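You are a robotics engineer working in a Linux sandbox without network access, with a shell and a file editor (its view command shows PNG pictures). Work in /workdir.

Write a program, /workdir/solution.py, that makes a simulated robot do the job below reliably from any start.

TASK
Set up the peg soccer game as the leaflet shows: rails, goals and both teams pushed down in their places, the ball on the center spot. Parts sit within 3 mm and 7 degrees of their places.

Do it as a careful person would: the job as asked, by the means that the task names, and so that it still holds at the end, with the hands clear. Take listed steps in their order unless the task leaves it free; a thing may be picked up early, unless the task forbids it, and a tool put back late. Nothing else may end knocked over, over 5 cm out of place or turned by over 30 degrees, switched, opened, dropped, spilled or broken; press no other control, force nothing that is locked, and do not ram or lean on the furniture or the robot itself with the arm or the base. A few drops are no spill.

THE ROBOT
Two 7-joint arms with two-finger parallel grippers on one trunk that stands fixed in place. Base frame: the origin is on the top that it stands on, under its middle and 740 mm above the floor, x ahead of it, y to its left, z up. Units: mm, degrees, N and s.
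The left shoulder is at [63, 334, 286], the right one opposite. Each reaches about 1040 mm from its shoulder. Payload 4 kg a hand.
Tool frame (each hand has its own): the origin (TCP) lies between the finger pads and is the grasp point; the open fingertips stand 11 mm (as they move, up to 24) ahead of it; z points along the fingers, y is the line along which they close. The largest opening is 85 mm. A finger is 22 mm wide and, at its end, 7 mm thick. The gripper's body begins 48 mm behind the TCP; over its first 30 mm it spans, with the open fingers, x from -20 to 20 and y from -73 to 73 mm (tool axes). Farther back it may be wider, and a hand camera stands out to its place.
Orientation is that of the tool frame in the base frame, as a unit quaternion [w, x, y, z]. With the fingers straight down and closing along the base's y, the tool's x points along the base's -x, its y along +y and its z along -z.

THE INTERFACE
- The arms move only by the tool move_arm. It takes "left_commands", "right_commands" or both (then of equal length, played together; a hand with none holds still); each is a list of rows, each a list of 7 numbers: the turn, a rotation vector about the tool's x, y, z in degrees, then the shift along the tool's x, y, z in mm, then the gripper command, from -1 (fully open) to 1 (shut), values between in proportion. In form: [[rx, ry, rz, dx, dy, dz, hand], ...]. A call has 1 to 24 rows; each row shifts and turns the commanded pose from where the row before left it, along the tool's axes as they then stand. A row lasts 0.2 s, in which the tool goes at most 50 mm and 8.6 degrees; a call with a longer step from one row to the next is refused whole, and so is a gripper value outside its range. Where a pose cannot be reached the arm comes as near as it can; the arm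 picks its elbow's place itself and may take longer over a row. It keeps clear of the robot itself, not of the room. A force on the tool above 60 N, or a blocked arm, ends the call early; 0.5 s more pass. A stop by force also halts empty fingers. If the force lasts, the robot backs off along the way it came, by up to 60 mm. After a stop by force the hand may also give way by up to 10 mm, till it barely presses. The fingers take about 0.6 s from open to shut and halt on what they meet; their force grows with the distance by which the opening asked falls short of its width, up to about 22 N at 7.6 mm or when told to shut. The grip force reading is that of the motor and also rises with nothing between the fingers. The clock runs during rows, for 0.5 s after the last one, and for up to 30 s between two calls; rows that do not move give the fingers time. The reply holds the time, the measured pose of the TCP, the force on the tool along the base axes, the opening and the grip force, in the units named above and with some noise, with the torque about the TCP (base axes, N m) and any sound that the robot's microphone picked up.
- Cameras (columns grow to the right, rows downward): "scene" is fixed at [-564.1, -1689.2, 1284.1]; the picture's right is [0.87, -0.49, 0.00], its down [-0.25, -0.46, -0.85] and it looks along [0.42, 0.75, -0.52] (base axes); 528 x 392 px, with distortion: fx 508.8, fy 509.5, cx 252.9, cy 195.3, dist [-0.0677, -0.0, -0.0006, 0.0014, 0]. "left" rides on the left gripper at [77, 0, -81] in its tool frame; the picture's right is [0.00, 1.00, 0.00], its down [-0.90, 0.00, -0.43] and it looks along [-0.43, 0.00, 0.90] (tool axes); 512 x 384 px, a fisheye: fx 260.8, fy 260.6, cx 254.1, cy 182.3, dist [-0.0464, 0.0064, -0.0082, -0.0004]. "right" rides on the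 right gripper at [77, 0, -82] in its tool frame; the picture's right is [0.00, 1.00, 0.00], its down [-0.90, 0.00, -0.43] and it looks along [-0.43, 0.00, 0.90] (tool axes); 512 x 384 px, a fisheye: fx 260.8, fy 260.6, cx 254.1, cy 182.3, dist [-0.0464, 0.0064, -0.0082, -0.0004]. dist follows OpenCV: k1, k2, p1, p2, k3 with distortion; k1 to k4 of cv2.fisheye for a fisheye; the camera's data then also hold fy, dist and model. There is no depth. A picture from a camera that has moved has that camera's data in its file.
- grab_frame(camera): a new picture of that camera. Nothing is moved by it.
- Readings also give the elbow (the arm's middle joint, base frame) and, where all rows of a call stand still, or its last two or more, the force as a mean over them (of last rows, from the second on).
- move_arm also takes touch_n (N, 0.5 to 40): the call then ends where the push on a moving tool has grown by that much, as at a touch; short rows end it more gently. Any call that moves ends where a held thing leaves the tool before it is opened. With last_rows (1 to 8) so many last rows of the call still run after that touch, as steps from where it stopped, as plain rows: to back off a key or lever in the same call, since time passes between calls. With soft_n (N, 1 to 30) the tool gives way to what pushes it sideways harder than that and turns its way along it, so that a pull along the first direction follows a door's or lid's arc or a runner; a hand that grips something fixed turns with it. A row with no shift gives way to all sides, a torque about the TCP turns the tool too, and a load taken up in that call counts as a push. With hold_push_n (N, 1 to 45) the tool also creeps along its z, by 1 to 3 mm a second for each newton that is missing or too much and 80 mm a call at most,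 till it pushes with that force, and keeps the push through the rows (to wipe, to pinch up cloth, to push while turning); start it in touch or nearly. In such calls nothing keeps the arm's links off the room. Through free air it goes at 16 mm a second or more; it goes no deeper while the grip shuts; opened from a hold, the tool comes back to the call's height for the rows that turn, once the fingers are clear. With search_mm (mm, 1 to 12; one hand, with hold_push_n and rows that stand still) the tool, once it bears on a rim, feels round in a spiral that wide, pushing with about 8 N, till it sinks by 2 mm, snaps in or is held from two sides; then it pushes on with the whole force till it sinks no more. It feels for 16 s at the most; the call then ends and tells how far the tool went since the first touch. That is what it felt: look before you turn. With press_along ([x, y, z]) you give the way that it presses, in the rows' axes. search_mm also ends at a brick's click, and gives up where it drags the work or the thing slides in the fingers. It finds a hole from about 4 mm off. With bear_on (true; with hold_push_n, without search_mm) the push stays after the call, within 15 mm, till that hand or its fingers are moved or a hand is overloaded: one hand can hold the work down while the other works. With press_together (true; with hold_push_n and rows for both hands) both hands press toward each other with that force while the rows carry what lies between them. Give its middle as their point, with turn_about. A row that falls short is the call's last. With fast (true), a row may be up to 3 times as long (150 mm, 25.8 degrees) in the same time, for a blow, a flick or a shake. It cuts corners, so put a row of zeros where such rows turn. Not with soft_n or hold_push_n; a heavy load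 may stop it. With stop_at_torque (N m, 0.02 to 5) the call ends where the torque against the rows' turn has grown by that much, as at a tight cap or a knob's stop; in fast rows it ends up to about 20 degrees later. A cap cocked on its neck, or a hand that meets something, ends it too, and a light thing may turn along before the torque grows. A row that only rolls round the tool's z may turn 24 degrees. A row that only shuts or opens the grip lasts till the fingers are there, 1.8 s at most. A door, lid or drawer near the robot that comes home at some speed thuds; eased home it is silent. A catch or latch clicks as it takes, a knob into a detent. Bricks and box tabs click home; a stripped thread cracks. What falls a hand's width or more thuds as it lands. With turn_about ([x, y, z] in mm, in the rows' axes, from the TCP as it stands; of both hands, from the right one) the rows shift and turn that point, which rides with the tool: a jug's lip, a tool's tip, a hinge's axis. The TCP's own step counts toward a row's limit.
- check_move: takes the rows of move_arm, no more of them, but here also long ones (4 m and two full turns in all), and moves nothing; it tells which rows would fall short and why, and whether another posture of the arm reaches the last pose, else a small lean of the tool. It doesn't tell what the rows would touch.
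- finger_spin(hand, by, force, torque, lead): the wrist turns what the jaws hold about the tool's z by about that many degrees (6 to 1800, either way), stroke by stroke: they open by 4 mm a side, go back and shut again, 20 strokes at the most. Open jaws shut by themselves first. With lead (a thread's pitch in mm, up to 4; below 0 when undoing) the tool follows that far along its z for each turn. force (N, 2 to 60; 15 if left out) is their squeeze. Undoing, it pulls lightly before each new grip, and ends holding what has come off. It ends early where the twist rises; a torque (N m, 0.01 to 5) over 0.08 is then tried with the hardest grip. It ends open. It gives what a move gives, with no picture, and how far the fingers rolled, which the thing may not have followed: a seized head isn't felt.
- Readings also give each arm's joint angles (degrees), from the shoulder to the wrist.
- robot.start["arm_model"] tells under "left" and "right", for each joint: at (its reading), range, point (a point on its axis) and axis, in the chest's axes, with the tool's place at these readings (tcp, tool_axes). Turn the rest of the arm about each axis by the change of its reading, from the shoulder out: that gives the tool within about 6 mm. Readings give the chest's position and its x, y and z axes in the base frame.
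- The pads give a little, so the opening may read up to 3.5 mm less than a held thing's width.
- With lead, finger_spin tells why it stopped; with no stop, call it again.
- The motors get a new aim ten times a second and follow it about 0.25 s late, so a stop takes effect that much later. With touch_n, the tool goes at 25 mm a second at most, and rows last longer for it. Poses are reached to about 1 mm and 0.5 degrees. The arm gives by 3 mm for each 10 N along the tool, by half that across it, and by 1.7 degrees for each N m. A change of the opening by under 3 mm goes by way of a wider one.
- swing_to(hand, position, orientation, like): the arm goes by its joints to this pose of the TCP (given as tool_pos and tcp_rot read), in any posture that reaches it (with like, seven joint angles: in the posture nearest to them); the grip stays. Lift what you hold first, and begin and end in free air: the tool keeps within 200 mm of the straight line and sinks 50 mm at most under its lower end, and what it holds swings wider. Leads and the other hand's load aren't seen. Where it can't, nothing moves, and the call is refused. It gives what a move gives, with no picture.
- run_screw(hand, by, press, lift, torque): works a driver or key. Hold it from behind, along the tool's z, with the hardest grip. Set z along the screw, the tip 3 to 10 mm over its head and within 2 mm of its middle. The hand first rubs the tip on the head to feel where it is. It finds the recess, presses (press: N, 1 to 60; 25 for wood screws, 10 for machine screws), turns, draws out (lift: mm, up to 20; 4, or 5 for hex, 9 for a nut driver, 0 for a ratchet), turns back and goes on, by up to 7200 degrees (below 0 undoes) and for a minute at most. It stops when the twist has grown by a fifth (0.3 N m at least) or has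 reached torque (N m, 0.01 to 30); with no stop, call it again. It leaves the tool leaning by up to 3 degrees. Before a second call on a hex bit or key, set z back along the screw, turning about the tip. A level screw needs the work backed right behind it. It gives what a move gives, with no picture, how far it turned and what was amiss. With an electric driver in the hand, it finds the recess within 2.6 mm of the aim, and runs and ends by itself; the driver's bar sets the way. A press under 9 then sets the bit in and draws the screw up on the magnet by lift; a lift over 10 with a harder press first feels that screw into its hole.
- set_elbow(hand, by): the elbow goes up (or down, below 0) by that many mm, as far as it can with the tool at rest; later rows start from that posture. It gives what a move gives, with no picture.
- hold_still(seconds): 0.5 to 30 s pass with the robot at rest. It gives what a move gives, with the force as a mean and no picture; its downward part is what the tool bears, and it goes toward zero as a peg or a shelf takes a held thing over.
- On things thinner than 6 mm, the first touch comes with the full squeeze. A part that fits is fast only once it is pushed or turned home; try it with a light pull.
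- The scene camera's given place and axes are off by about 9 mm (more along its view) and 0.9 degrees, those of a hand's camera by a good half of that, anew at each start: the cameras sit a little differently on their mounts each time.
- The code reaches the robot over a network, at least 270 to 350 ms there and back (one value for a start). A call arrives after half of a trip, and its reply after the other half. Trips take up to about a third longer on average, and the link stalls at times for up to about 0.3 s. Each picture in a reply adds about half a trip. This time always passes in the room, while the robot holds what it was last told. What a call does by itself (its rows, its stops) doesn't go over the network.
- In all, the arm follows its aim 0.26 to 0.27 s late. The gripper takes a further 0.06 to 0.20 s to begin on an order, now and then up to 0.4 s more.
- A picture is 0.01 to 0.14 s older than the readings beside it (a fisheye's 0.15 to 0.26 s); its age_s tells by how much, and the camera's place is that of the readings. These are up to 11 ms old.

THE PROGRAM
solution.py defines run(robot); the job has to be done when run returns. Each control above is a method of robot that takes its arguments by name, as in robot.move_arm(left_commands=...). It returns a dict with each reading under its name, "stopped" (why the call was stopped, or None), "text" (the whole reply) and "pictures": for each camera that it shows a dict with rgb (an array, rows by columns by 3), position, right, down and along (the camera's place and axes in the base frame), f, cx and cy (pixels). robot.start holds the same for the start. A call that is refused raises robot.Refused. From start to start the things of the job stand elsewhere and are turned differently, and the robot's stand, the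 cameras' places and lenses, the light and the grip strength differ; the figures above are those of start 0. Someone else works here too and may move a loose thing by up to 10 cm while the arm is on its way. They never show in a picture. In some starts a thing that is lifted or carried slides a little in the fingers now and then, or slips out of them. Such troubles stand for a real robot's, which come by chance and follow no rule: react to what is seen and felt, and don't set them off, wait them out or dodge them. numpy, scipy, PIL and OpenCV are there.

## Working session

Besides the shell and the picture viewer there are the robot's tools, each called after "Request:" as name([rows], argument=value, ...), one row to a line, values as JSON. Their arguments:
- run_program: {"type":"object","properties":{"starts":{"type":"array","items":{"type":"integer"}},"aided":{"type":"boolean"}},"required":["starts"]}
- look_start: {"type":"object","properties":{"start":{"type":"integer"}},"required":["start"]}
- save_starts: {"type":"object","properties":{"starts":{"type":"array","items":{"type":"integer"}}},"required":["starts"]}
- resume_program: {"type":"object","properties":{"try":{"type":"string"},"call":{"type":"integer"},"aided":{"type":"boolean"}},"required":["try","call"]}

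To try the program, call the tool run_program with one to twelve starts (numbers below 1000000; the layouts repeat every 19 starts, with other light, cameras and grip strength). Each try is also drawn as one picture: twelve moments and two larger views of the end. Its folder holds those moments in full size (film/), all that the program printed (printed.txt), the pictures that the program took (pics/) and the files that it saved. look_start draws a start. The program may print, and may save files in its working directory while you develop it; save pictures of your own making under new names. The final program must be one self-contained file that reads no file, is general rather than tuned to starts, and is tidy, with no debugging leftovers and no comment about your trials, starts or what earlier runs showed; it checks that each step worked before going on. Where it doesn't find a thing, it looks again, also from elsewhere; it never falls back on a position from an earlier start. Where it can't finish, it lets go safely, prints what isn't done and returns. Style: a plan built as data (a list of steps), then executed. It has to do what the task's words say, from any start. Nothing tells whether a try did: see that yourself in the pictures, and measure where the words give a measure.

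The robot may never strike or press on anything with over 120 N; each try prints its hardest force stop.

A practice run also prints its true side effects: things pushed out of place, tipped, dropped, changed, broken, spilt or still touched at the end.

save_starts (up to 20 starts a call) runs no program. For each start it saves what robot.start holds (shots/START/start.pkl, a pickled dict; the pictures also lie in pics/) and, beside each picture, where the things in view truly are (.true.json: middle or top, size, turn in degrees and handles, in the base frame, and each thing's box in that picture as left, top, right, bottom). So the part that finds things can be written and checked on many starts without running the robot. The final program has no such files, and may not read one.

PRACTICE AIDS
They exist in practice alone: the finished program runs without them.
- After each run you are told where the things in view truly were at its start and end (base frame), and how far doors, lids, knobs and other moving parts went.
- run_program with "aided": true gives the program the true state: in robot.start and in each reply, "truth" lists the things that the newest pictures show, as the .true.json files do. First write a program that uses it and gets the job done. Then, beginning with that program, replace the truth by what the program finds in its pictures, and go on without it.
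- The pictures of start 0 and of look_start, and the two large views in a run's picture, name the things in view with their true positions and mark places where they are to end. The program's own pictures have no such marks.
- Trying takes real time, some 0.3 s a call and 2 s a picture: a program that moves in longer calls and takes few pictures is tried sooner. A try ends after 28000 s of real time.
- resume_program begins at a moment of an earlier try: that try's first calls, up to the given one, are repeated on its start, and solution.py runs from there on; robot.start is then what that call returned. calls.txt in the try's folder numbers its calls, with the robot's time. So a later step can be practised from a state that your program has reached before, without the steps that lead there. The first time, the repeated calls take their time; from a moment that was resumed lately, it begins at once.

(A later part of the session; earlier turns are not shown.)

```bash
cd /workdir && cat src/a_base.py src/b_view.py
```

```text
"""Sets up the peg soccer game as its leaflet shows.

The program finds the pitch, calibrates the hand cameras on its markings, reads the line-up
from the leaflet and finds the parts. It then builds a plan (a list of steps) and executes it.
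Each part is measured just before it is gripped, watched while it is carried, felt into its
place with light touches and looked at again afterwards.

Units are mm, degrees and N. Poses are 4 x 4 matrices in the robot's base frame.
"""
from contextlib import suppress
from copy import copy
from dataclasses import dataclass
from functools import lru_cache, partial, reduce
from itertools import islice, product

import cv2
import numpy as np
from scipy import ndimage
from scipy.spatial.transform import Rotation


class Trouble(Exception):
    """A step did not work; the message says why."""


class NoWay(Trouble):
    """A hand cannot get where it is needed."""


class Moved(Trouble):
    """Things are not where they were seen."""


class Lost(Trouble):
    """A part has left the fingers near this point."""

    def __init__(self, kind, point):
        super().__init__(f"the {kind.name} slipped out of the fingers")
        self.kind, self.point = kind, point


# ---------------------------------------------------------------- poses

def frame(position=(0, 0, 0), axes=None):
    pose = np.eye(4)
    pose[:3, 3] = position
    if axes is not None:
        pose[:3, :3] = axes
    return pose


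def shift(x=0.0, y=0.0, z=0.0):
    return frame((x, y, z))


def turn(x=0.0, y=0.0, z=0.0):
    return frame(axes=cv2.Rodrigues(np.radians(np.array([x, y, z], float)))[0])


def flat(x, y, yaw=0.0, z=0.0):
    return shift(x, y, z) @ turn(z=yaw)


def inverse(pose):
    return frame(-pose[:3, :3].T @ pose[:3, 3], pose[:3, :3].T)


def carry(pose, points):
    return np.asarray(points, float) @ pose[:3, :3].T + pose[:3, 3]


def turn_of(pose):
    return Rotation.from_matrix(pose[:3, :3]).as_rotvec(degrees=True)


def blend(a, b, share):
    step = inverse(a) @ b
    return a @ shift(*(share * step[:3, 3])) @ turn(*(share * turn_of(step)))


def norm(vectors):
    return np.sqrt(np.einsum("...i,...i", vectors, vectors))


def unit(vectors):
    vectors = np.asarray(vectors, float)
    return vectors / (norm(vectors)[..., None] + 1e-12)


def wrap(angle):
    return (angle + 180) % 360 - 180


def bearing(vector):
    return np.degrees(np.arctan2(vector[..., 1], vector[..., 0]))


def circle(count):
    angles = (np.arange(count) + 0.5) * 2 * np.pi / count
    return np.c_[np.cos(angles), np.sin(angles)]


def angle_between(a, b):
    return np.degrees(np.arccos(np.clip(np.sum(unit(a) * unit(b), -1), -1, 1)))


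def swing(a, b):
    """The shortest turn that takes direction a to direction b."""
    return turn(*(unit(np.cross(a, b)) * angle_between(a, b)))


UP = np.array([0.0, 0.0, 1.0])
FINGERS_DOWN = turn(x=180)


def hand_pose(position, heading, lean=(0.0, 0.0)):
    """Fingers down with the camera toward heading, then leaned about the base's x and y."""
    return frame(position) @ turn(*lean) @ turn(z=heading) @ FINGERS_DOWN


def backed_off(tools, distance):
    """Tool poses raised by that distance, as steeply as they can be in the plane of their pads."""
    backed = np.array(tools)
    backed[..., :3, 3] += distance * unit(UP - backed[..., 2:3, 1] * backed[..., :3, 1])
    return backed


def heading_and_lean(pose):
    lean = swing(-UP, pose[:3, 2])
    return bearing(lean[:3, :3].T @ pose[:3, 0]), turn_of(lean)[:2]


# ---------------------------------------------------------------- room taken by things

class Block:
    """A box with rounded edges; with two half sizes of zero it is a rod."""

    def __init__(self, pose, half, radius=0.0):
        self.pose, self.half, self.radius = pose, np.array(half, float), radius

    def local(self, points):
        """The points' x, y and z along the block's axes."""
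        points = (points - self.pose[:3, 3]) @ self.pose[:3, :3]
        return points[..., 0], points[..., 1], points[..., 2]

    def at(self, pose):
        return Block(pose @ self.pose, self.half, self.radius)

    def distance(self, points):
        beyond = [np.abs(along) - half for along, half in zip(self.local(points), self.half)]
        outside = np.sqrt(sum(np.maximum(b, 0) ** 2 for b in beyond))
        return outside + np.minimum(reduce(np.maximum, beyond), 0) - self.radius

    def hides(self, points, eye, margin=0.0):
        """Which points have the block between them and the eye."""
        enter, leave = 0.0, 1.0
        for start, end, half in zip(self.local(points), self.local(eye), self.half + 0.85 * self.radius + margin):
            way = end - start + 1e-7
            first, second = (-half - start) / way, (half - start) / way
            enter, leave = np.maximum(enter, np.minimum(first, second)), np.minimum(leave, np.maximum(first, second))
        return enter < leave

    def pieces(self, length):
        """The corners of the pieces that the block gives when it is cut to this length."""
        cuts = [np.linspace(-h, h, int(2 * h / length) + 2) for h in self.half + self.radius]
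        return [carry(self.pose, list(product(*spans))) for spans in product(*[zip(c, c[1:]) for c in cuts])]

    def beads(self, spacing):
        """Spheres (x, y, z, radius) that outline the block."""
        lines = [np.linspace(-h, h, int(np.ceil(2 * h / spacing)) + 1) for h in self.half]
        points = np.array(list(product(*lines)))
        points = points[(np.abs(points) >= self.half - 1e-6).any(1)]
        return np.c_[carry(self.pose, points), np.full(len(points), self.radius)]


def block(xs, ys, zs, radius=0.0):
    spans = np.array([xs, ys, zs], float)
    return Block(frame(spans.mean(1)), np.abs(spans[:, 1] - spans[:, 0]) / 2, radius)


def rod(a, b, radius):
    a, b = np.array(a, float), np.array(b, float)
    return Block(frame((a + b) / 2) @ swing(UP, b - a), (0, 0, norm(b - a) / 2), radius)


def hidden(points, eye, blocks):
    return reduce(np.logical_or, [item.hides(points, eye) for item in blocks], np.zeros(points.shape[:-1], bool))


def gaps(poses, beads, blocks, enough=40.0):
    """For each pose, the least distance of the beads from the blocks, capped at enough."""
    poses = np.asarray(poses)
    least = np.full(len(poses), enough)
    frames, sizes = np.array([item.pose for item in blocks]), np.array([item.half + item.radius for item in blocks])
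    for group in np.array_split(beads[np.argsort(beads[:, 2])], 1 + len(beads) // 150):
        points = group[:, :3] @ poses[:, :3, :3].transpose(0, 2, 1) + poses[:, None, :3, 3]
        span = (norm(group[:, :3] - group[:, :3].mean(0)) + group[:, 3]).max()
        middles = (points.mean(1) - frames[:, None, :3, 3]) @ frames[:, :3, :3]
        nearest = norm(np.maximum(np.abs(middles) - sizes[:, None], 0)) - span
        for k in np.flatnonzero((nearest < least).any(1)):
            near = nearest[k] < least
            least[near] = np.minimum(least[near], (blocks[k].distance(points[near]) - group[:, 3]).min(1))
    return least


# ---------------------------------------------------------------- the robot's shape

FULL_OPENING = 85.0
UPPER_ARM, FOREARM, HAND_LENGTH = 420.8, 314.4, 309.5
CAMERA_MOUNT = shift(76.9, 0, -81.4) @ turn(y=-25.5) @ turn(z=90)
MAST = [rod((0, 0, -40), (0, 0, 10), 60), block((-130, 70), (-28, 28), (60, 108)),
        rod((0, 0, 100), (-170, 0, 750), 22)]


def fingertip(opening):
    """How far the fingertips stand ahead of the TCP."""
    return 24.5 - 13.2 * (max(opening, 0.0) / FULL_OPENING) ** 2.6


def finger_blocks(opening):
    tip, face = fingertip(opening), opening / 2
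    blocks = []
    for side in (-1, 1):
        blocks += [
            block((-10, 10), (side * (face + 1), side * (face + 6.5)), (tip - 38, tip - 1), 1),
            block((-7, 7), (side * (face + 8), side * (face + 13.5)), (tip - 42, tip - 7), 1),
            block((-8, 8), (side * (face + 6), side * (face + 24)), (tip - 50, tip - 48), 6),
            rod((-6, side * (face + 23), tip - 50), (-6, side * (55 + opening / 12), tip - 94), 8),
            rod((6, side * (face + 23), tip - 50), (6, side * (55 + opening / 12), tip - 94), 8),
            rod((-12, side * (face + 8), tip - 56), (-12, side * 14, -68), 8),
            rod((12, side * (face + 8), tip - 56), (12, side * 14, -68), 8)]
    return blocks + [block((-10, 10), (-16, 16), (-80, -58), 10)]


def hand_blocks(opening):
    return finger_blocks(opening) + [
        rod((0, 0, -118), (0, 0, -150), 42), rod((0, 0, -170), (0, 0, -310), 47),
        block((-48, -42), (-8, 8), (-118, -89), 10), block((72, 90), (-6, 6), (-108, -90), 11),
        rod((40, 0, -125), (70, 0, -108), 10), block((45, 62), (-22, 22), (-170, -150), 26)]


@lru_cache(maxsize=None)
def hand_beads(opening):
    return np.vstack([item.beads(item.radius + 7 * (item.radius < 9)) for item in hand_blocks(opening)])


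# ---------------------------------------------------------------- pictures

def colour_score(rgb, colour):
    """From -1 (not that colour) to 1 (that colour), for white-balanced pixels."""
    r, g, b = rgb[..., 0], rgb[..., 1], rgb[..., 2]
    total = r + g + b + 30
    red = (r - g - np.maximum(g - b, 0)) / total
    margin = {
        "green": lambda: (g - np.maximum(r, b)) / total - 0.045,
        "red": lambda: (red - 0.135) * 0.7,
        "blue": lambda: (b - np.maximum(r, g)) / total - 0.085,
        "yellow": lambda: np.minimum((g - b) / total - 0.165, (r - g) / total + 0.02),
        "wood": lambda: np.minimum(np.minimum((r - b) / total - 0.07, 0.17 - red), (r - g) / total + 0.02),
        "plain": lambda: 0.06 - (np.maximum(np.maximum(r, g), b) - np.minimum(np.minimum(r, g), b)) / total,
    }[colour]()
    return np.clip(margin / 0.035, -1, 1)


def white_balance(rgb):
    """Gains that turn the table, the walls and the paper grey."""
    pixels = rgb.reshape(-1, 3)[::7].astype(float)
    pixels = pixels[(pixels.min(1) > 70) & (pixels.max(1) < 250)]
    gains = np.ones(3)
    for tolerance in (0.35, 0.15, 0.08):
        balanced = pixels * gains
        grey = pixels[np.ptp(balanced, axis=1) < tolerance * balanced.max(1)]
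        if len(grey) > 100:
            gains = np.median(grey.mean(1, keepdims=True) / grey, axis=0)
    return gains.astype(np.float32)


class View:
    """A picture, with the means to relate its pixels to points in the room."""

    def __init__(self, picture, gains, tool=None, mount=CAMERA_MOUNT, opening=FULL_OPENING, camera="scene"):
        self.rgb = cv2.GaussianBlur(picture["rgb"].astype(np.float32) * gains, (0, 0), 0.7)
        self.white = reduce(np.minimum, cv2.split(self.rgb))
        self.focal = np.array([picture["f"], picture.get("fy", picture["f"])])
        self.centre = np.array([picture["cx"], picture["cy"]])
        self.dist = np.array(picture.get("dist", np.zeros(5)), float)
        self.fisheye = picture.get("model") == "fisheye"
        axes = Rotation.from_matrix(np.stack([picture[k] for k in ("right", "down", "along")], 1))
        self.pose = frame(picture["position"], axes.as_matrix())
        self.tool, self.opening, self.camera = None, opening, camera
        self.scores = {}
        self.clear = np.ones(self.rgb.shape[:2], np.float32)
        if tool is not None:
            self.tool = frame(tool[:3, 3], self.pose[:3, :3] @ CAMERA_MOUNT[:3, :3].T)
            self.remount(mount)

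    @property
    def eye(self):
        return self.pose[:3, 3]

    def remount(self, mount):
        """Takes a new estimate of the camera's place on the hand, and masks the hand and the lens's rim out."""
        self.pose = self.tool @ mount
        rows, columns = np.indices(self.white.shape)
        self.clear = np.float32(np.hypot(columns - self.centre[0], rows - self.centre[1]) < 254)
        self.clear = self.without([item.at(self.tool) for item in finger_blocks(self.opening)]).clear

    def without(self, blocks):
        """The same view with these blocks masked out."""
        covered = np.zeros(self.white.shape, np.uint8)
        for item in blocks:
            for piece in item.pieces(50):
                cv2.fillConvexPoly(covered, cv2.convexHull(self.project(piece).round().astype(np.int32)), 1)
        view = copy(self)
        view.clear = self.clear * (1 - cv2.dilate(covered, np.ones((5, 5), np.uint8)))
        return view

    def seen_from(self, pose):
        """The same view, with its place given in the frame of this pose."""
        view = copy(self)
        view.pose = inverse(pose) @ self.pose
        return view

    def project(self, points, pose=None):
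        pose = self.pose if pose is None else pose
        local = (points - pose[:3, 3]) @ pose[:3, :3]
        radius = np.hypot(local[..., 0], local[..., 1]) + 1e-9
        angle = np.minimum(np.arctan2(radius, local[..., 2]), 1.3 if self.fisheye else 0.8)
        k = self.dist
        if self.fisheye:
            t = angle ** 2
            spread = angle * (1 + t * (k[0] + t * (k[1] + t * (k[2] + t * k[3]))))
        else:
            t = np.tan(angle) ** 2
            spread = np.tan(angle) * (1 + t * (k[0] + t * k[1]))
        return local[..., :2] * (spread / radius)[..., None] * self.focal + self.centre

    def scale_at(self, points):
        """Pixels per mm."""
        return self.focal[0] / norm(points - self.eye)

    @staticmethod
    def sample(image, pixels):
        pixels = np.asarray(pixels, np.float32)
        grid = pixels.reshape(-1, 2)
        padded = np.pad(grid, ((0, -len(grid) % 1024), (0, 0))).reshape(-1, 1024, 2)
        if not len(padded):
            return np.zeros(pixels.shape[:-1] + image.shape[2:], np.float32)
        values = cv2.remap(image, padded, None, cv2.INTER_LINEAR)
        return values.reshape(-1, *image.shape[2:])[:len(grid)].reshape(pixels.shape[:-1] + image.shape[2:])

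    def score(self, colour, points, pixels):
        if colour == "white spot":
            return self.white_spot(pixels, 10 * self.scale_at(points))
        if colour not in self.scores:
            self.scores[colour] = colour_score(self.rgb, colour)
        return self.sample(self.scores[colour], pixels)

    def white_spot(self, pixels, radius):
        """From -1 to 1: whether there is a white spot of this radius, with darker things round it."""
        ring = circle(8)[:, None, :] * radius.reshape(-1, 1)
        inside, around = (np.sort(self.sample(self.white, pixels.reshape(-1, 2) + k * ring), 0) for k in (0.4, 1.5))
        return np.clip(((inside[3] - around[-2]) / (around[-2] + 30) - 0.05) / 0.1, -1, 1).reshape(radius.shape)

    def sees(self, pixels):
        return self.sample(self.clear, pixels) > 0.99


def mean_score(views, colour, points, weights=None):
    """The colour's score at these points, averaged over the views that show them."""
    total, count = np.zeros(points.shape[:-1]), np.zeros(points.shape[:-1])
    for view, weight in zip(views, weights or [1.0] * len(views)):
        pixels = view.project(points)
        weight = weight * view.sample(view.clear, pixels)
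        total += weight * view.score(colour, points, pixels)
        count += weight
    return total / (count + 0.3)


def table_grid(centre, reach, step):
    xs = np.arange(-reach, reach + step / 2, step)
    return np.stack(np.meshgrid(centre[0] + xs, centre[1] + xs, [0.0], indexing="ij"), -1)[:, :, 0]


def search(views, marks, centre, reach, yaws, step=5.0):
    """Slides a pattern of marks (x, y, z, colour, weight) over the table; gives the best score and pose."""
    margin = int(max(np.hypot(mark[0], mark[1]) for mark in marks) / step) + 2
    grid = table_grid(centre, round(reach / step) * step + margin * step, step)
    maps = {key: mean_score(views, key[1], grid + key[0] * UP).astype(np.float32)
            for key in {mark[2:4] for mark in marks}}
    size = len(grid) - 2 * margin
    best, best_yaw = np.full((size, size), -np.inf), np.zeros((size, size))
    for yaw in yaws:
        offsets = np.round(carry(turn(z=yaw), [mark[:3] for mark in marks]) / step).astype(int) + margin
        total = np.zeros((size, size), np.float32)
        for (i, j, _), mark in zip(offsets, marks):
            total += mark[4] * maps[mark[2:4]][i:i + size, j:j + size]
        best_yaw[total > best] = yaw
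        best = np.maximum(best, total)
    i, j = np.unravel_index(ndimage.uniform_filter(best, 3).argmax(), best.shape)
    return best[i, j] / sum(abs(mark[4]) for mark in marks), flat(*grid[i + margin, j + margin, :2], best_yaw[i, j])


def marks_on(xs, ys, z, colour, weight):
    """Marks on a grid, which share the given weight."""
    return [(x, y, z, colour, weight / (len(xs) * len(ys))) for x in xs for y in ys]


def profiles(view, points, tangents, outward, reach):
    """Colours along short lines across a curve: (pixels, normals, offsets, colours, fully seen)."""
    pixels = view.project(points)
    along = view.project(points + 0.2 * tangents) - pixels
    normals = unit(np.stack([along[:, 1], -along[:, 0]], 1))
    normals *= np.where(np.sum((view.project(points + 0.2 * outward) - pixels) * normals, 1) < 0, -1, 1)[:, None]
    offsets = np.arange(-round(2 * reach) - 8, round(2 * reach) + 9) / 2
    lines = pixels[:, None] + offsets[None, :, None] * normals[:, None]
    seen = view.sees(lines[:, [4, len(offsets) // 2, -5]]).all(1)
    return pixels, normals, offsets[8:-8], view.sample(view.rgb, lines), seen


def beside(values, pixels):
    """The values that many pixels further out along each profile."""
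    start = 8 + round(2 * pixels)
    return values[:, start:values.shape[1] - 16 + start]


def peak_offsets(strength, offsets, preference):
    """Where each row's best peak is, its column, and whether it is a true peak."""
    inner = strength[:, 1:-1]
    is_peak = (inner >= strength[:, :-2]) & (inner > strength[:, 2:])
    column = np.where(is_peak, inner * preference[:, 1:-1], -1).argmax(1)
    rows = np.arange(len(column))
    before, top, after = (strength[rows, column + k] for k in range(3))
    fine = np.clip(0.5 * (before - after) / np.minimum(before - 2 * top + after, -1e-6), -1, 1)
    return offsets[column + 1] + fine / 2, column + 1, is_peak[rows, column]


@dataclass
class Matches:
    """Model points, the pixels where their edges were found, and the edges' normals."""
    view: View
    points: np.ndarray
    pixels: np.ndarray
    normals: np.ndarray
    tried: int

    def misses(self, pose, camera=None):
        return np.sum((self.view.project(carry(pose, self.points), camera) - self.pixels) * self.normals, 1)


@dataclass
class Fit:
    """A pose, and the share and number of the visible model points that lie on a found edge."""
    pose: np.ndarray
    share: float
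    hits: int


def support(matches, pose):
    """The share and number of the visible model points that are within a pixel or 0.6 mm of their edge."""
    hits = sum(np.count_nonzero(np.abs(m.misses(pose)) < np.maximum(1, 0.6 * m.view.scale_at(carry(pose, m.points))))
               for m in matches)
    return hits / max(sum(m.tried for m in matches), 1), hits


def improve(misses, values, sizes, scale):
    """One robust least-squares step; the values are expected to stay within about their sizes."""
    errors = misses(values)
    slopes = np.stack([(misses(values + step) - errors) / step.max() for step in np.diag(sizes) / 100], 1)
    change = np.zeros(len(values))
    for _ in range(6):
        weighted = slopes.T / (scale ** 2 + (errors + slopes @ change) ** 2)
        change = -np.linalg.solve(weighted @ slopes + np.diag(sizes ** -2.0), weighted @ errors + values / sizes ** 2)
    return values + change


def refine(match, views, pose, freedom, reaches=(7, 4, 2.5)):
    """Fits a pose to edges; gives it with its support. freedom is (how to adjust a pose, by how much)."""
    adjust, sizes = freedom
    start, values = pose, np.zeros(len(sizes))
    for reach in reaches:
        matches = [match(view, pose, reach) for view in views]

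        def misses(x):
            trial = adjust(start, x)
            return np.concatenate([[], *(m.misses(trial) for m in matches)])

        values = improve(misses, values, np.array(sizes, float), reach / 4)
        pose = adjust(start, values)
    return Fit(pose, *support([match(view, pose, 2.5) for view in views], pose))


def sliding(pose, x):
    """A shift along the table and a turn about the vertical."""
    return shift(x[0], x[1]) @ frame(pose[:3, 3], turn(z=x[2])[:3, :3] @ pose[:3, :3])


def about(point):
    """Shifts and turns of a pose about one of its own points."""
    there, back = shift(*point), shift(*np.negative(point))
    return lambda pose, x: pose @ there @ shift(*x[:3]) @ turn(*x[3:]) @ back


ON_TABLE = sliding, (20, 20, 10)


# ---------------------------------------------------------------- the pitch

PITCH_TOP = 18.0
FIELD_HOLES = list(product((-48, 48), (-60, -20, 20, 60))) + [(0, -40), (0, 40)]
KEEPER_HOLES = {"red": (0, 85), "blue": (0, -85)}
PITCH_MARKS = (marks_on((-88, -60, 60, 88), np.linspace(-138, 138, 7), PITCH_TOP, "green", 3)
               + marks_on((-15, 15), (-55, 0, 55), PITCH_TOP, "green", 0.5)
               + marks_on((-18, 18), (88, 102, 118), PITCH_TOP, "red", 1)
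               + marks_on((-18, 18), (-88, -102, -118), PITCH_TOP, "blue", 1)
               + marks_on((-112, 112), np.linspace(-130, 130, 5), PITCH_TOP, "green", -1)
               + marks_on((-80, 0, 80), (-162, 162), PITCH_TOP, "green", -0.6))


def pitch_markings():
    """Rows of x, y, normal x, normal y, and 1 for a hole's rim or 0 for a white line."""
    rows = []
    for side in (-1, 1):
        rows += [(side * 77.25, y, 1, 0, 0) for y in np.arange(-122, 123, 6)]
        rows += [(x, side * 128.45, 0, 1, 0) for x in np.arange(-72, 73, 4)]
        rows += [(x, side * 75.65, 0, 1, 0) for x in np.arange(-28, 29, 4)]
        rows += [(side * x, -0.1, 0, 1, 0) for x in np.arange(30, 73, 4)]
        rows += [(x, side * y, 1, 0, 0) for x in (-33.3, 33.3) for y in np.arange(81, 107, 4)]
    rings = [(0, 0, 25.0, 28, 0)] + [(x, y, 5.15, 10, 1) for x, y in FIELD_HOLES + list(KEEPER_HOLES.values())]
    rings += [(x, y, 4.3, 8, 1) for x, y in product((-28, 28), (-115, 115))]
    for x, y, radius, count, rim in rings:
        rows += [(x + radius * c, y + radius * s, c, s, rim) for c, s in circle(count)]
    return np.array(rows, float)


MARKINGS = pitch_markings()


def match_pitch(view, pose, reach, blocks=()):
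    points = np.c_[MARKINGS[:, :2], np.full(len(MARKINGS), PITCH_TOP)]
    outward = np.c_[MARKINGS[:, 2:4], np.zeros(len(MARKINGS))] @ pose[:3, :3].T
    pixels, normals, offsets, colours, seen = profiles(view, carry(pose, points), np.cross(UP, outward), outward, reach)
    seen &= ~hidden(carry(pose, points), view.eye, blocks)
    white, bright, rim = colours.min(2), colours.max(2), MARKINGS[:, 4:] > 0
    ridge = beside(white, 0) - (beside(white, -2) + beside(white, 2)) / 2
    strength = np.where(rim, beside(bright, 1) - beside(bright, -1), ridge)
    contrast = np.where(rim, strength, beside(white, 0) - np.maximum(beside(white, -3.5), beside(white, 3.5)))
    painted = np.max([colour_score(beside(colours, 3.5), c) for c in ("green", "red", "blue")], 0) > 0
    where, column, found = peak_offsets(strength, offsets, painted * (contrast > 8) + 1e-3)
    rows = np.arange(len(points))
    found &= seen & painted[rows, column] & (contrast[rows, column] > 8)
    return Matches(view, points[found], (pixels + where[:, None] * normals)[found], normals[found], seen.sum())


def calibrate(views, mount, pitch):
    """Fits a camera's place on its hand, together with the pitch's pose, to views of the pitch."""
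    values, sizes = np.zeros(9), np.array([8, 8, 8, 0.8, 0.8, 0.8, 60, 60, 20])
    step = inverse(CAMERA_MOUNT) @ mount
    values[:6] = *step[:3, 3], *turn_of(step)

    def estimates(x):
        return CAMERA_MOUNT @ shift(*x[:3]) @ turn(*x[3:6]), pitch @ flat(*x[6:])

    for reach in (10, 7, 4, 2.5, 2.5):
        matches = [match_pitch(view, estimates(values)[1], reach) for view in views]

        def misses(x):
            camera, pose = estimates(x)
            return np.concatenate([m.misses(pose, m.view.tool @ camera) for m in matches])

        values = improve(misses, values, sizes, reach / 6)
        for view in views:
            view.remount(estimates(values)[0])
    mount, pitch = estimates(values)
    return mount, pitch, min(support([m], pitch)[0] for m in matches)
```

```bash
cd /workdir && cat src/c_parts.py
```

```text
# ---------------------------------------------------------------- shapes and their outlines

def cuboid(xs, ys, zs):
    return np.array(list(product(xs, ys, zs)), float)


def turned(profile, x=0.0):
    """Points on a round, upright piece, from pairs of radius and height."""
    return np.array([(x + r * c, r * s, z) for r, z in profile for c, s in circle(28)])


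def sphere(radius, height):
    return turned([(radius * np.sin(a), height - radius * np.cos(a)) for a in np.linspace(0.05, 3.09, 15)])


@dataclass(eq=False)
class Shape:
    """Convex pieces (points, colours) for the eye, and blocks for the hands to avoid."""
    pieces: list
    blocks: list

    def __post_init__(self):
        self.points = np.vstack([points for points, _ in self.pieces])
        self.middle = (self.points.min(0) + self.points.max(0)) / 2
        self.size = np.ptp(self.points, axis=0)
        self.colours = sorted({colour for _, colours in self.pieces for colour in colours})

    def inside(self):
        """Points along the middles of its main blocks."""
        return np.vstack([carry(item.pose, np.outer((-0.7, 0, 0.7), item.half == item.half.max()) * item.half)
                          for item in self.blocks[:3]])

    def outline(self, eye, spacing):
        """Silhouette points, an angle of spacing apart, their tangents, normals and colour flags."""
        axes = swing(UP, unit(self.points - eye).mean(0))[:3, :3]
        hulls, found = [], []
        for piece, _ in self.pieces:
            local = (piece - eye) @ axes
            order = cv2.convexHull((1000 * local[:, :2] / np.maximum(local[:, 2:], 1)).astype(np.float32),
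                                   returnPoints=False)[:, 0]
            corners = piece[np.append(order, order[0])]
            normals = unit(np.cross(corners[:-1] - eye, corners[1:] - eye))
            hulls.append((corners, normals * -np.sign(np.sum(normals @ (piece.mean(0) - eye)))))
        for (corners, normals), (_, colours) in zip(hulls, self.pieces):
            arc = np.append(0, np.cumsum(norm(np.diff(unit(corners - eye), axis=0))))
            steps = np.arange(spacing / 2, arc[-1], spacing)
            side = np.searchsorted(arc, steps) - 1
            points = np.stack([np.interp(steps, arc, corners[:, k]) for k in range(3)], 1)
            probes = unit(points - eye) + 0.004 * normals[side]
            free = np.all([(probes @ other.T).max(1) > 0 for _, other in hulls], 0)
            flags = np.tile([colour in colours for colour in self.colours], (len(points), 1))
            found.append(np.hstack([points, np.cross(unit(points - eye), normals[side]), normals[side], flags])[free])
        return np.hsplit(np.vstack(found), [3, 6, 9])

    def matcher(self, blocks=(), held=False):
        """A function that finds this shape's edges in a view, where the blocks do not hide them."""
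        in_front = {}

        def match(view, pose, reach):
            if view not in in_front:
                in_front[view] = [item for item in blocks
                                  if item.hides(carry(pose, self.middle), view.eye, norm(self.size) / 2 + 15)]
            spacing = max(2.0, self.size.max() / 50) / norm(view.eye - pose[:3, 3])
            points, tangents, outward, flags = self.outline(carry(inverse(pose), view.eye), spacing)
            placed, axes = carry(pose, points), pose[:3, :3].T
            pixels, normals, offsets, colours, seen = profiles(view, placed, tangents @ axes, outward @ axes, reach)
            if held:
                seen = (np.abs(pixels - view.centre) < (200, 160)).all(1) & view.sees(pixels + 4 * normals)
            seen &= ~hidden(placed, view.eye, in_front[view])
            own = np.max([np.where(flags[:, [k]], colour_score(colours, colour), -1)
                          for k, colour in enumerate(self.colours)], 0)
            inside, outside = np.maximum(beside(own, -1.5), beside(own, -2.5)), beside(own, 2.5)
            strength = norm(beside(colours, 1) - beside(colours, -1))
            preference = np.clip(inside + 0.7, 0.01, 1) * (2 - outside) * np.exp(-0.7 * (offsets / reach) ** 2)
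            where, column, found = peak_offsets(strength, offsets, preference)
            rows = np.arange(len(points))
            found &= seen & ((inside[rows, column] > -0.5) | held) & (strength[rows, column] > 11)
            return Matches(view, points[found], (pixels + where[:, None] * normals)[found], normals[found], seen.sum())

        return match


# ---------------------------------------------------------------- the kit

def player_shape(colour):
    return Shape([(turned([(4, 0), (5, 1), (5, 11)]), ["wood"]), (turned([(9, 11), (9, 37), (5.5, 41)]), [colour]),
                  (sphere(7.3, 47), [colour, "wood"])],
                 [rod((0, 0, 17), (0, 0, 34), 9.5), rod((0, 0, 5), (0, 0, 12), 5), rod((0, 0, 46), (0, 0, 47), 7.5)])


def rail_shape(pieces, colours):
    return Shape([(cuboid(xs, (-3, 3), zs), colours) for xs, zs in pieces],
                 [block(xs, (-3, 3), zs) for xs, zs in pieces])


def board_shape(x, y, top):
    return Shape([(cuboid((-x, x), (-y, y), (0, top)), ["wood"])], [block((-x, x), (-y, y), (0, top))])


LONG_RAIL_SHAPE = rail_shape([((-130.5, 130.5), (11, 43)), ((-150, 150), (11, 27)), ((-150, -137.5), (11, 43)),
                              ((137.5, 150), (11, 43)), ((-99, -71), (0, 12)), ((71, 99), (0, 12))], ["wood"])
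END_RAIL_SHAPE = rail_shape([((-81.5, 81.5), (0, 32)), ((-100, 100), (16, 32)), ((-100, -88.5), (0, 32)),
                             ((88.5, 100), (0, 32))], ["wood", "yellow"])
GOAL_SHAPE = Shape([(points, ["plain"]) for points in (
    cuboid((-34, 34), (-5, 5), (60, 72)), turned([(4, 0), (4, 61)], -28), turned([(4, 0), (4, 61)], 28))],
    [block((-34, 34), (-5, 5), (60, 72)), rod((-28, 0, 4), (-28, 0, 60), 4), rod((28, 0, 4), (28, 0, 60), 4)])
BALL_SHAPE = Shape([(sphere(10, 10), ["plain"])], [Block(shift(z=10), (0, 0, 0), 10)])

TABLE = block((-2000, 2000), (-2000, 2000), (-99, 0))
BOARD_TOP = 16.0
RACK_MARKS = (marks_on(np.linspace(-108, 108, 7), (-56, -30, 0, 30, 56), BOARD_TOP, "wood", 3)
              + marks_on((-132, 132), (-55, -35, -15), BOARD_TOP, "wood", -1)
              + marks_on(np.linspace(-108, 108, 7), (-78, 84), BOARD_TOP, "wood", -1.5))
LONG_RAIL_MARKS = marks_on((-142, -130, 130, 142), (17, 51), 32, "wood", 1)
STAND_MARKS = (marks_on(np.linspace(-140, 140, 9), (-36, 0, 36), BOARD_TOP, "wood", 3)
               + marks_on(np.linspace(-140, 140, 9), (-56, 56), BOARD_TOP, "wood", -2)
               + marks_on((-161, 161), (-30, 0, 30), BOARD_TOP, "wood", -1))
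PAD_POINT = (0, 0, 14)
FALLEN_COST = 9
FROM_TOP, FROM_FOOT, FROM_FACES = turn(), turn(x=180), (turn(x=90), turn(x=-90))


@dataclass(eq=False)
class Grip:
    """A part's pose in the tool frame, its width between the pads, and the opening with which it is taken."""
    cost: float
    pose: np.ndarray
    width: float
    opening: float


def grip_at(cost, point, depth, width, tilt=0.0, side=FROM_TOP, margin=16):
    """The grip from this side in which the fingertips reach by depth past this point of the part."""
    tool = shift(*point) @ side @ turn(y=tilt) @ FINGERS_DOWN @ shift(z=depth - fingertip(width))
    return Grip(cost, inverse(tool), width, width + margin)


def edge_grips(top, depth, width, places):
    return [grip_at(abs(tilt) / 10 + abs(along) / 15, (along, 0, top), depth - abs(tilt) / 8, width, tilt)
            for along in places for tilt in (0, -12, 12, -25)]


def rail_grips(top, depth, far_places):
    """Grips by the upper edge and, for a rail that has fallen, by either edge or across its height."""
    grips = edge_grips(top, depth, 6, (0, -25, 25, -50, 50))
    for along in (0, 25, -25, 50, -50, *far_places, *np.negative(far_places)):
        cost = FALLEN_COST + abs(abs(along) - 50) / 40
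        for more, reach in ((0, 15), (1.5, 8)):
            grips += [grip_at(cost + more, (along, 0, z), reach, 6, 0, side)
                      for z, side in ((top, FROM_TOP), (top - 32, FROM_FOOT))]
        for (more, reach), side, margin in product(((0, 6), (0.5, 1.5), (2, 0)), FROM_FACES, (16, 8)):
            grips.append(grip_at(cost + more + 16 / margin - 1, (along, 0, top - 16), reach, 32, 0, side, margin))
    return grips


def goal_grips():
    """Grips by the bar and, for a goal that has fallen, across its posts."""
    return edge_grips(72, 18, 10, (0,)) + [
        grip_at(FALLEN_COST + abs(tilt) / 20 + (8 - reach) / 6 + abs(z - 34) / 15 + 14 / margin, (0, 0, z), reach, 64,
                tilt, turn(x=90) @ turn(z=spin), margin)
        for z, reach, tilt, spin, margin in product((34, 18), (8, 3.2, 1.5), (0, -30, 30), (90, -90), (14, 8))]


def player_grips():
    """Grips across the body and, for a player that lies in a tight spot, from head to foot."""
    grips = [grip_at(2 + abs(z - 25) / 8 + abs(abs(tilt) - 90) / 15, (0, 0, z), 6 - abs(abs(tilt) - 90) / 6, 18, tilt)
             for tilt in (-90, 90, -75, 75) for z in (25, 17, 33)]
    for tilt in (0, -10, 10, -20, 20, -30, 30, -38, 38, -45, -52, -58):
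        cos, sin = np.cos(np.radians(tilt)), abs(np.sin(np.radians(tilt)))
        for cost, depth, lowest in ((0, 14, 16), (0.5, 14, 21), (1, (6.5 - 11 * cos) / max(sin, 0.5), 15.5)):
            grips.append(grip_at(cost + abs(tilt) / 12, (0, 0, lowest + depth * cos + 11 * sin), depth, 18, tilt))
    return grips + [grip_at(FALLEN_COST + abs(aside) / 5, (aside, 0, 27), 6, 54, 0, side, 12)
                    for aside in (0, -6, 6) for side in FROM_FACES]


def ball_grips():
    return [grip_at(abs(tilt) / 10 + abs(aside) / 4 + 16 / margin - 1, (aside, 0, 10), 6 - abs(tilt) / 5.5, 20, tilt,
                    margin=margin) for tilt in (0, -10, 10, -20, 20) for aside in (0, -5, 5) for margin in (16, 8)]


@dataclass(eq=False)
class Kind:
    """A sort of part. Its frame has z up from the middle of its foot, and y across its width.

    feet: where along x it enters its place; depth: how far; play: how far off (x, y) it still goes in."""
    name: str
    count: int
    colour: str
    shape: Shape
    width: float
    grips: list
    feet: tuple
    depth: float
    play: tuple

    @property
    def round(self):
        return len(self.feet) == 1

    @property
    def spins(self):
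        """The turns that leave the part looking the same."""
        return [turn(z=angle) for angle in range(0, 360, 12 if self.round else 180)]


LONG_RAIL = Kind("long rail", 2, "wood", LONG_RAIL_SHAPE, 6, rail_grips(43, 21, (115, 135)), (-85, 85), 11, (1.6, 0.6))
END_RAIL = Kind("end rail", 2, "yellow", END_RAIL_SHAPE, 6, rail_grips(32, 16, (68, 89)), (-85, 85), 32, (1.4, 1.4))
GOAL = Kind("goal", 2, "plain", GOAL_SHAPE, 10, goal_grips(), (-28, 28), 12, (1.0, 1.0))
PLAYERS = {team: Kind(team + " player", 4, team, player_shape(team), 18, player_grips(), (0,), 11, (1.1, 1.1))
           for team in KEEPER_HOLES}
BALL = Kind("ball", 1, "white spot", BALL_SHAPE, 20, ball_grips(), (0,), 1, (3.0, 3.0))
SMALL_PARTS = [*PLAYERS.values(), BALL]
PITCH_SLOTS = {LONG_RAIL: [flat(85, 0, 90, 7), flat(-85, 0, 90, 7)],
               END_RAIL: [shift(0, 134, 18), shift(0, -134, 18)], GOAL: [shift(0, 115, 6), shift(0, -115, 6)]}
RACK_SLOTS = {END_RAIL: [shift(0, -51, 4), shift(0, -17, 4)], LONG_RAIL: [shift(0, 17, 5), shift(0, 51, 5)]}
STAND_SLOTS = {GOAL: [shift(x, y, 4) for x in (-75, 75) for y in (-24, 24)]}


@dataclass(eq=False)
class Board:
    """The pitch, the rack or the team stand."""
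    name: str
    shape: Shape
    marks: list
    slots: dict
    pose: np.ndarray = None

    def block(self):
        return self.shape.blocks[0].at(self.pose)


@dataclass(eq=False)
class Part:
    """A part where it rests; one that sits in a board moves along with it."""
    kind: Kind
    pose: np.ndarray
    board: Board = None
    placed: bool = False
    set_aside: bool = False
    support: float = 1.0

    @property
    def upright(self):
        return angle_between(self.pose[:3, 2], UP) < 3

    @property
    def middle(self):
        return carry(self.pose, self.kind.shape.middle)

    @property
    def core(self):
        """The middle of its main piece."""
        return self.blocks()[0].pose[:3, 3]

    def stands_at(self, pose):
        return (self.upright and norm(self.middle - carry(pose, self.kind.shape.middle)) < 2.5
                and (self.kind.round or abs(self.pose[:3, 0] @ pose[:3, 0]) > np.cos(np.radians(1.5))))

    def blocks(self):
        return [item.at(self.pose) for item in self.kind.shape.blocks]

    def beads(self):
        return np.vstack([item.beads(8) for item in self.blocks()])


# ---------------------------------------------------------------- finding things

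def views_of(views, point, blocks=(), count=4):
    """The nearest views that show the point."""
    nearest = sorted(views, key=lambda view: norm(view.eye - point))
    showing = (view for view in nearest if view.sees(view.project(point)) and not hidden(point, view.eye, blocks))
    return list(islice(showing, count))


def peaks(values, grid, least, apart=5):
    values = cv2.GaussianBlur(values.astype(np.float32), (0, 0), 1)
    spots = np.argwhere((values >= ndimage.maximum_filter(values, apart)) & (values > least))
    return [grid[tuple(spot)] for spot in sorted(spots, key=lambda spot: -values[tuple(spot)])]


def floor_under(point, boards):
    """The height of the table or board at this point."""
    tops = [2 * item.half[2] for item in boards if item.distance(np.array([point[0], point[1], 8.0])) < 0]
    return max(tops, default=0.0)


def fit_player(kind, views, spot, boards, blocks):
    """Tries the ways in which a player can rest near the spot."""
    cube = table_grid(spot, 30, 3)[:, :, None] + np.arange(3, 76, 3)[:, None] * UP
    labels, count = ndimage.label(mean_score(views, kind.colour, cube) > 0.5)
    blobs = [cube[labels == k + 1] for k in range(count)] or [spot[None]]
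    blob = min(blobs, key=lambda points: norm(points - spot).min() - len(points) ** (1 / 3))
    floor, match = floor_under(blob.mean(0), boards), kind.shape.matcher(blocks)

    def resting(height, tilt=0, yaw=0):
        x, y, _ = np.average(blob, 0, 1 / (1 + (blob[:, 2] - height) ** 4 / 200))
        return flat(x, y, yaw, height) @ turn(y=tilt) @ shift(z=-25)

    fits = [refine(match, views, resting(z + 25), ON_TABLE) for z in ((floor, floor - 11) if floor else (0,))]
    if max(fit.share for fit in fits) < 0.68:
        for tilt, height, freedom, penalty in ((90, floor + 9, ON_TABLE, 0.02),
                                               (50, floor + 19, (about((0, 0, 27)), (6, 6, 6, 15, 15, 1)), 0.08)):
            starts = [resting(height, tilt, yaw) for yaw in range(0, 360, 30)]
            rough = max((refine(match, views[:3], pose, freedom, (7, 4)) for pose in starts), key=lambda fit: fit.share)
            fits.append(refine(match, views, rough.pose, freedom))
            fits[-1].share -= penalty
    return max(fits, key=lambda fit: fit.share)


def fit_ball(kind, views, spot, boards, blocks):
    """Fits the ball's outline, and counts the fit only as far as all around it is darker."""
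    pose = flat(*spot[:2], z=floor_under(spot, boards))
    fit = refine(kind.shape.matcher(blocks), views, pose, (about((0, 0, 10)), (8, 8, 0.5, 1, 1, 1)))
    centre, darker = carry(fit.pose, (0, 0, 10)), []
    for view in views:
        rim = carry(fit.pose, kind.shape.outline(carry(inverse(fit.pose), view.eye), 0.01)[0])
        inside, around = (view.sample(view.white, view.project(centre + k * (rim - centre))) for k in (0.5, 1.45))
        darker.append(np.mean(around < 0.9 * np.percentile(inside, 75)))
    fit.share *= np.median(darker) ** 2
    return fit


def find_small_parts(views, centre, reach, boards, blocks):
    """The players and balls within reach of the centre."""
    grid = table_grid(centre, reach, 4.0)
    tall = [item for item in blocks if item.half.max() + item.radius > 45 and item not in boards]
    weights = [np.clip(350 / norm(grid - view.eye), 0, 1) ** 3
               * ~hidden(grid + 30 * UP, view.eye, tall) for view in views]
    found = []
    for kind in SMALL_PARTS:
        heights = np.array((10, 27) if kind is BALL else (9, 30, 48))
        layers = np.array([mean_score(views, kind.colour, grid + z * UP, weights) for z in heights])
        for spot in peaks(layers.max(0), grid + heights[layers.argmax(0)][..., None] * UP, -0.1 if kind is BALL else 0.1):
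            taken = blocks + [item for part in found for item in part.blocks()]
            near = [] if any(item.distance(spot) < 3 for item in taken) else views_of(views, spot + 6 * UP, taken)
            if not near:
                continue
            fit = (fit_ball if kind is BALL else fit_player)(kind, near, spot, boards, taken)
            part = Part(kind, fit.pose, support=fit.share)
            apart = all(item.distance(part.middle) > 5 for item in taken)
            if apart and fit.share > (0.55 if kind is BALL else 0.45) and fit.hits > 20:
                found.append(part)
    return found


CELL = np.array([4.0, 4.0, 6.0])


def edge_volume(colour, views, centre, cells, boards):
    """How clearly the views show an edge of this colour in each cell over the table, from 0 to 6.

    Indexed by the edge's direction (in steps of 30 degrees; a seventh entry is for the colour alone), height, x, y."""
    grid = table_grid(centre, cells * CELL[0], CELL[0])
    normals = np.float32(circle(12)[:6] @ turn(z=-75)[:2, :2])
    volume = np.zeros((7, 40, *grid.shape[:2]), np.uint8)
    for level in range(16):
        points = grid + (level + 0.5) * CELL[2] * UP
        total, count = 0.0, 0.7
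        for view in views:
            pixels = np.float32(view.project(points))
            colours = view.sample(view.rgb, cv2.resize(pixels, None, fx=2, fy=2))
            own = np.maximum(colour_score(colours, colour), 0)
            slopes = np.gradient(np.log(colours + 40), axis=(0, 1))
            across = np.dstack([norm(x * slopes[0] + y * slopes[1]) for x, y in normals])
            edges = (across - 1.5 * np.roll(across, 3, 2)) * cv2.dilate(own, np.ones((3, 3)))[..., None]
            edges = np.clip(cv2.dilate(edges, np.ones((4, 4))) / 0.07, 0, 1)
            seen = (view.sees(pixels) & ~hidden(points, view.eye, boards))[..., None]
            total, count = total + seen * np.dstack([edges, own])[1::2, 1::2], count + seen
        volume[:, level] = np.moveaxis(np.round(7 * (total / count) ** 1.5), 2, 0)
    return np.minimum(volume, 6)


def search_fallen(kind, views, centre, reach, boards):
    """Tries a rail's or a goal's outline at all places and turns near the centre; gives the likeliest poses."""
    shape = kind.shape
    outline, tangents = shape.outline(shape.middle + (0, 1e4, 0), 1e-4)[:2]
    chosen = np.linspace(0, len(outline) - 1, 32).astype(int)
    inside = shape.inside()
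    marks = (np.vstack([outline[chosen], inside]) - shape.middle) * (1, 0, 1)
    margin, half = int(norm(marks).max() / CELL[0]) + 1, int(reach / CELL[0])
    volume = edge_volume(kind.colour, views, centre, half + margin, boards)
    slopes = [np.degrees(np.arcsin(rise)) for rise in np.arange(-72, 73, 18) / shape.size[0] if abs(rise) < 0.7]
    turns = [turn(z=yaw) @ turn(y=slope) @ turn(x=lean) for yaw in np.linspace(0, 360, 4 * margin, False)
             for slope in slopes for lean in np.linspace(0, 180, 7 if shape.size[2] < 50 else 11)]
    size = 2 * half + 1
    best, found = np.zeros((size, size), np.uint8), np.zeros((size, size, 2), int)
    for index, rotation in enumerate(turns):
        offsets = np.round(carry(rotation, marks) / CELL).astype(int)
        lowest = offsets[:, 2].min()
        directions = [*np.round(bearing(carry(rotation, tangents[chosen])) / 30).astype(int) % 6, *[6] * len(inside)]
        total = np.zeros((9, size, size), np.uint8)
        for direction, (i, j, k) in zip(directions, (offsets + (margin, margin, -lowest)).tolist()):
            total += volume[direction, k:k + 9, i:i + size, j:j + size]
        better = total.max(0) > best
        best[better] = total[:, better].max(0)
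        found[better, 0], found[better, 1] = index, total[:, better].argmax(0) - lowest
    poses = []
    for _ in range(10):
        i, j = np.unravel_index(best.argmax(), best.shape)
        best[max(i - 3, 0):i + 4, max(j - 3, 0):j + 4] = 0
        middle = np.array([i - half, j - half, found[i, j, 1] + 0.5]) * CELL + (*centre[:2], 0)
        poses.append(shift(*middle) @ turns[found[i, j, 0]] @ shift(*-shape.middle))
    return poses


def fit_fallen(kind, views, starts, boards, slots):
    """The best fit of a rail or a goal near any of the starts or slots; only at a slot can it be sunk in a board."""
    match = kind.shape.matcher(boards)
    centre = kind.shape.middle if kind is GOAL else kind.shape.blocks[0].pose[:3, 3]
    pivot, beads = about(centre), Part(kind, np.eye(4)).beads()
    hollows = [item.at(slot) for slot in slots for item in kind.shape.blocks]

    def fitted(pose, freedom, bonus):
        fit = refine(match, views, pose, freedom)
        points = carry(fit.pose, beads[:, :3])
        sunk = beads[:, 3] - np.min([item.distance(points) for item in [TABLE, *boards]], 0)
        sunk = np.min([sunk, *(item.distance(points) + beads[:, 3] for item in hollows)], 0).max()
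        colour = mean_score(views, kind.colour, carry(fit.pose, kind.shape.inside())).mean()
        fit.share *= fit.hits / (fit.hits + 30)
        fit.share += bonus + 0.1 * min(colour - 0.5, 0) - 0.04 * np.clip(sunk - 2, 0, 8)
        return fit

    def best_near(poses):
        """Fits each pose freely, and also as lying flat and as standing on its edge."""
        fits = []
        for pose in poses:
            point, level = carry(pose, centre), swing(pose[:3, 1], np.copysign(UP, pose[2, 1])) @ pose
            lying = frame((*point[:2], floor_under(point, boards) + kind.width / 2), level[:3, :3]) @ shift(*-centre)
            upright = frame(point, swing(pose[:3, 2], np.copysign(UP, pose[2, 2]))[:3, :3] @ pose[:3, :3]) @ shift(*-centre)
            fits += [fitted(pose, (pivot, (6, 6, 6, 15, 6, 6)), 0.0), fitted(lying, ON_TABLE, 0.03)]
            if abs(pose[2, 2]) > 0.9:
                fits.append(fitted(upright, (pivot, (6, 6, 6, 0.2, 6, 6)), 0.03))
        return max(fits, key=lambda fit: fit.share)

    best = best_near([pivot(pose, (0, 0, 0, flip, 0, 0)) for pose in starts for flip in (0, 180)] + slots)
    changes = [(0, 0), (-9, 0), (9, 0), (-20, 0), (20, 0), (0, -25), (0, 25), (0, 180)]
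    for _ in range(4):
        fit = best_near([pivot(best.pose, (x, 0, 0, lean, 0, 0)) for x, lean in changes])
        if fit.share < best.share + 0.005:
            break
        best = fit
    return best


# ---------------------------------------------------------------- the leaflet

SHEET = turn(y=-60)
DIAGRAM_ON_SHEET = SHEET @ shift(51.5, -100.3)
DIAGRAM_SCALE = 0.344
LEAFLET_BLOCKS = [block((0, 309), (-211, 211), (-100, 0)).at(SHEET), block((110, 197), (-211, 211), (0, 190))]
WALL_BLOCKS = [block((200, 900), (-2000, 2000), (0, 2000)), block((150, 200), (120, 2000), (330, 450))]


def on_diagram(x, y):
    """Where a point of the pitch is drawn in the view from above, in the leaflet's frame."""
    return carry(DIAGRAM_ON_SHEET, (DIAGRAM_SCALE * x, DIAGRAM_SCALE * y, 0))


def find_leaflet(views, pitch):
    """Finds the leaflet by its view from above; gives the Fit."""
    centre = on_diagram(0, 0) * (1, 1, 0)
    marks = [(*(on_diagram(x, y) - centre).round(1), colour, weight) for x, y, _, colour, weight in PITCH_MARKS]
    pose = search(views, marks, pitch[:2, 3] + (200, -60), 200, range(-20, 21, 4), 3.0)[1] @ shift(*-centre)
    corners = np.array([on_diagram(x, y) for x, y in product((-100, 100), (-150, 150))])
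    diagram = Shape([(corners, ["green"])], [])
    return refine(diagram.matcher(), views_of(views, carry(pose, on_diagram(0, 0)), count=5), pose, ON_TABLE)


def read_line_up(views, leaflet):
    """The holes of each team, goalkeeper first, as the view from above shows them; None if unclear."""
    views = views_of(views, carry(leaflet, on_diagram(0, 0)), count=3)
    if not views:
        return None
    dots = np.array([[on_diagram(*(hole + 4 * way)) for way in circle(6)] for hole in np.array(FIELD_HOLES)])
    colours = np.mean([view.sample(view.rgb, view.project(carry(leaflet, dots))) for view in views], (0, 2))
    line_up = {}
    for team, channel in (("red", 0), ("blue", 2)):
        shares = colours[:, channel] / colours.sum(1)
        order = np.argsort(-shares)
        if shares[order[2]] - shares[order[3]] < 0.04:
            return None
        line_up[team] = [KEEPER_HOLES[team]] + [FIELD_HOLES[k] for k in sorted(order[:3])]
    return line_up
```

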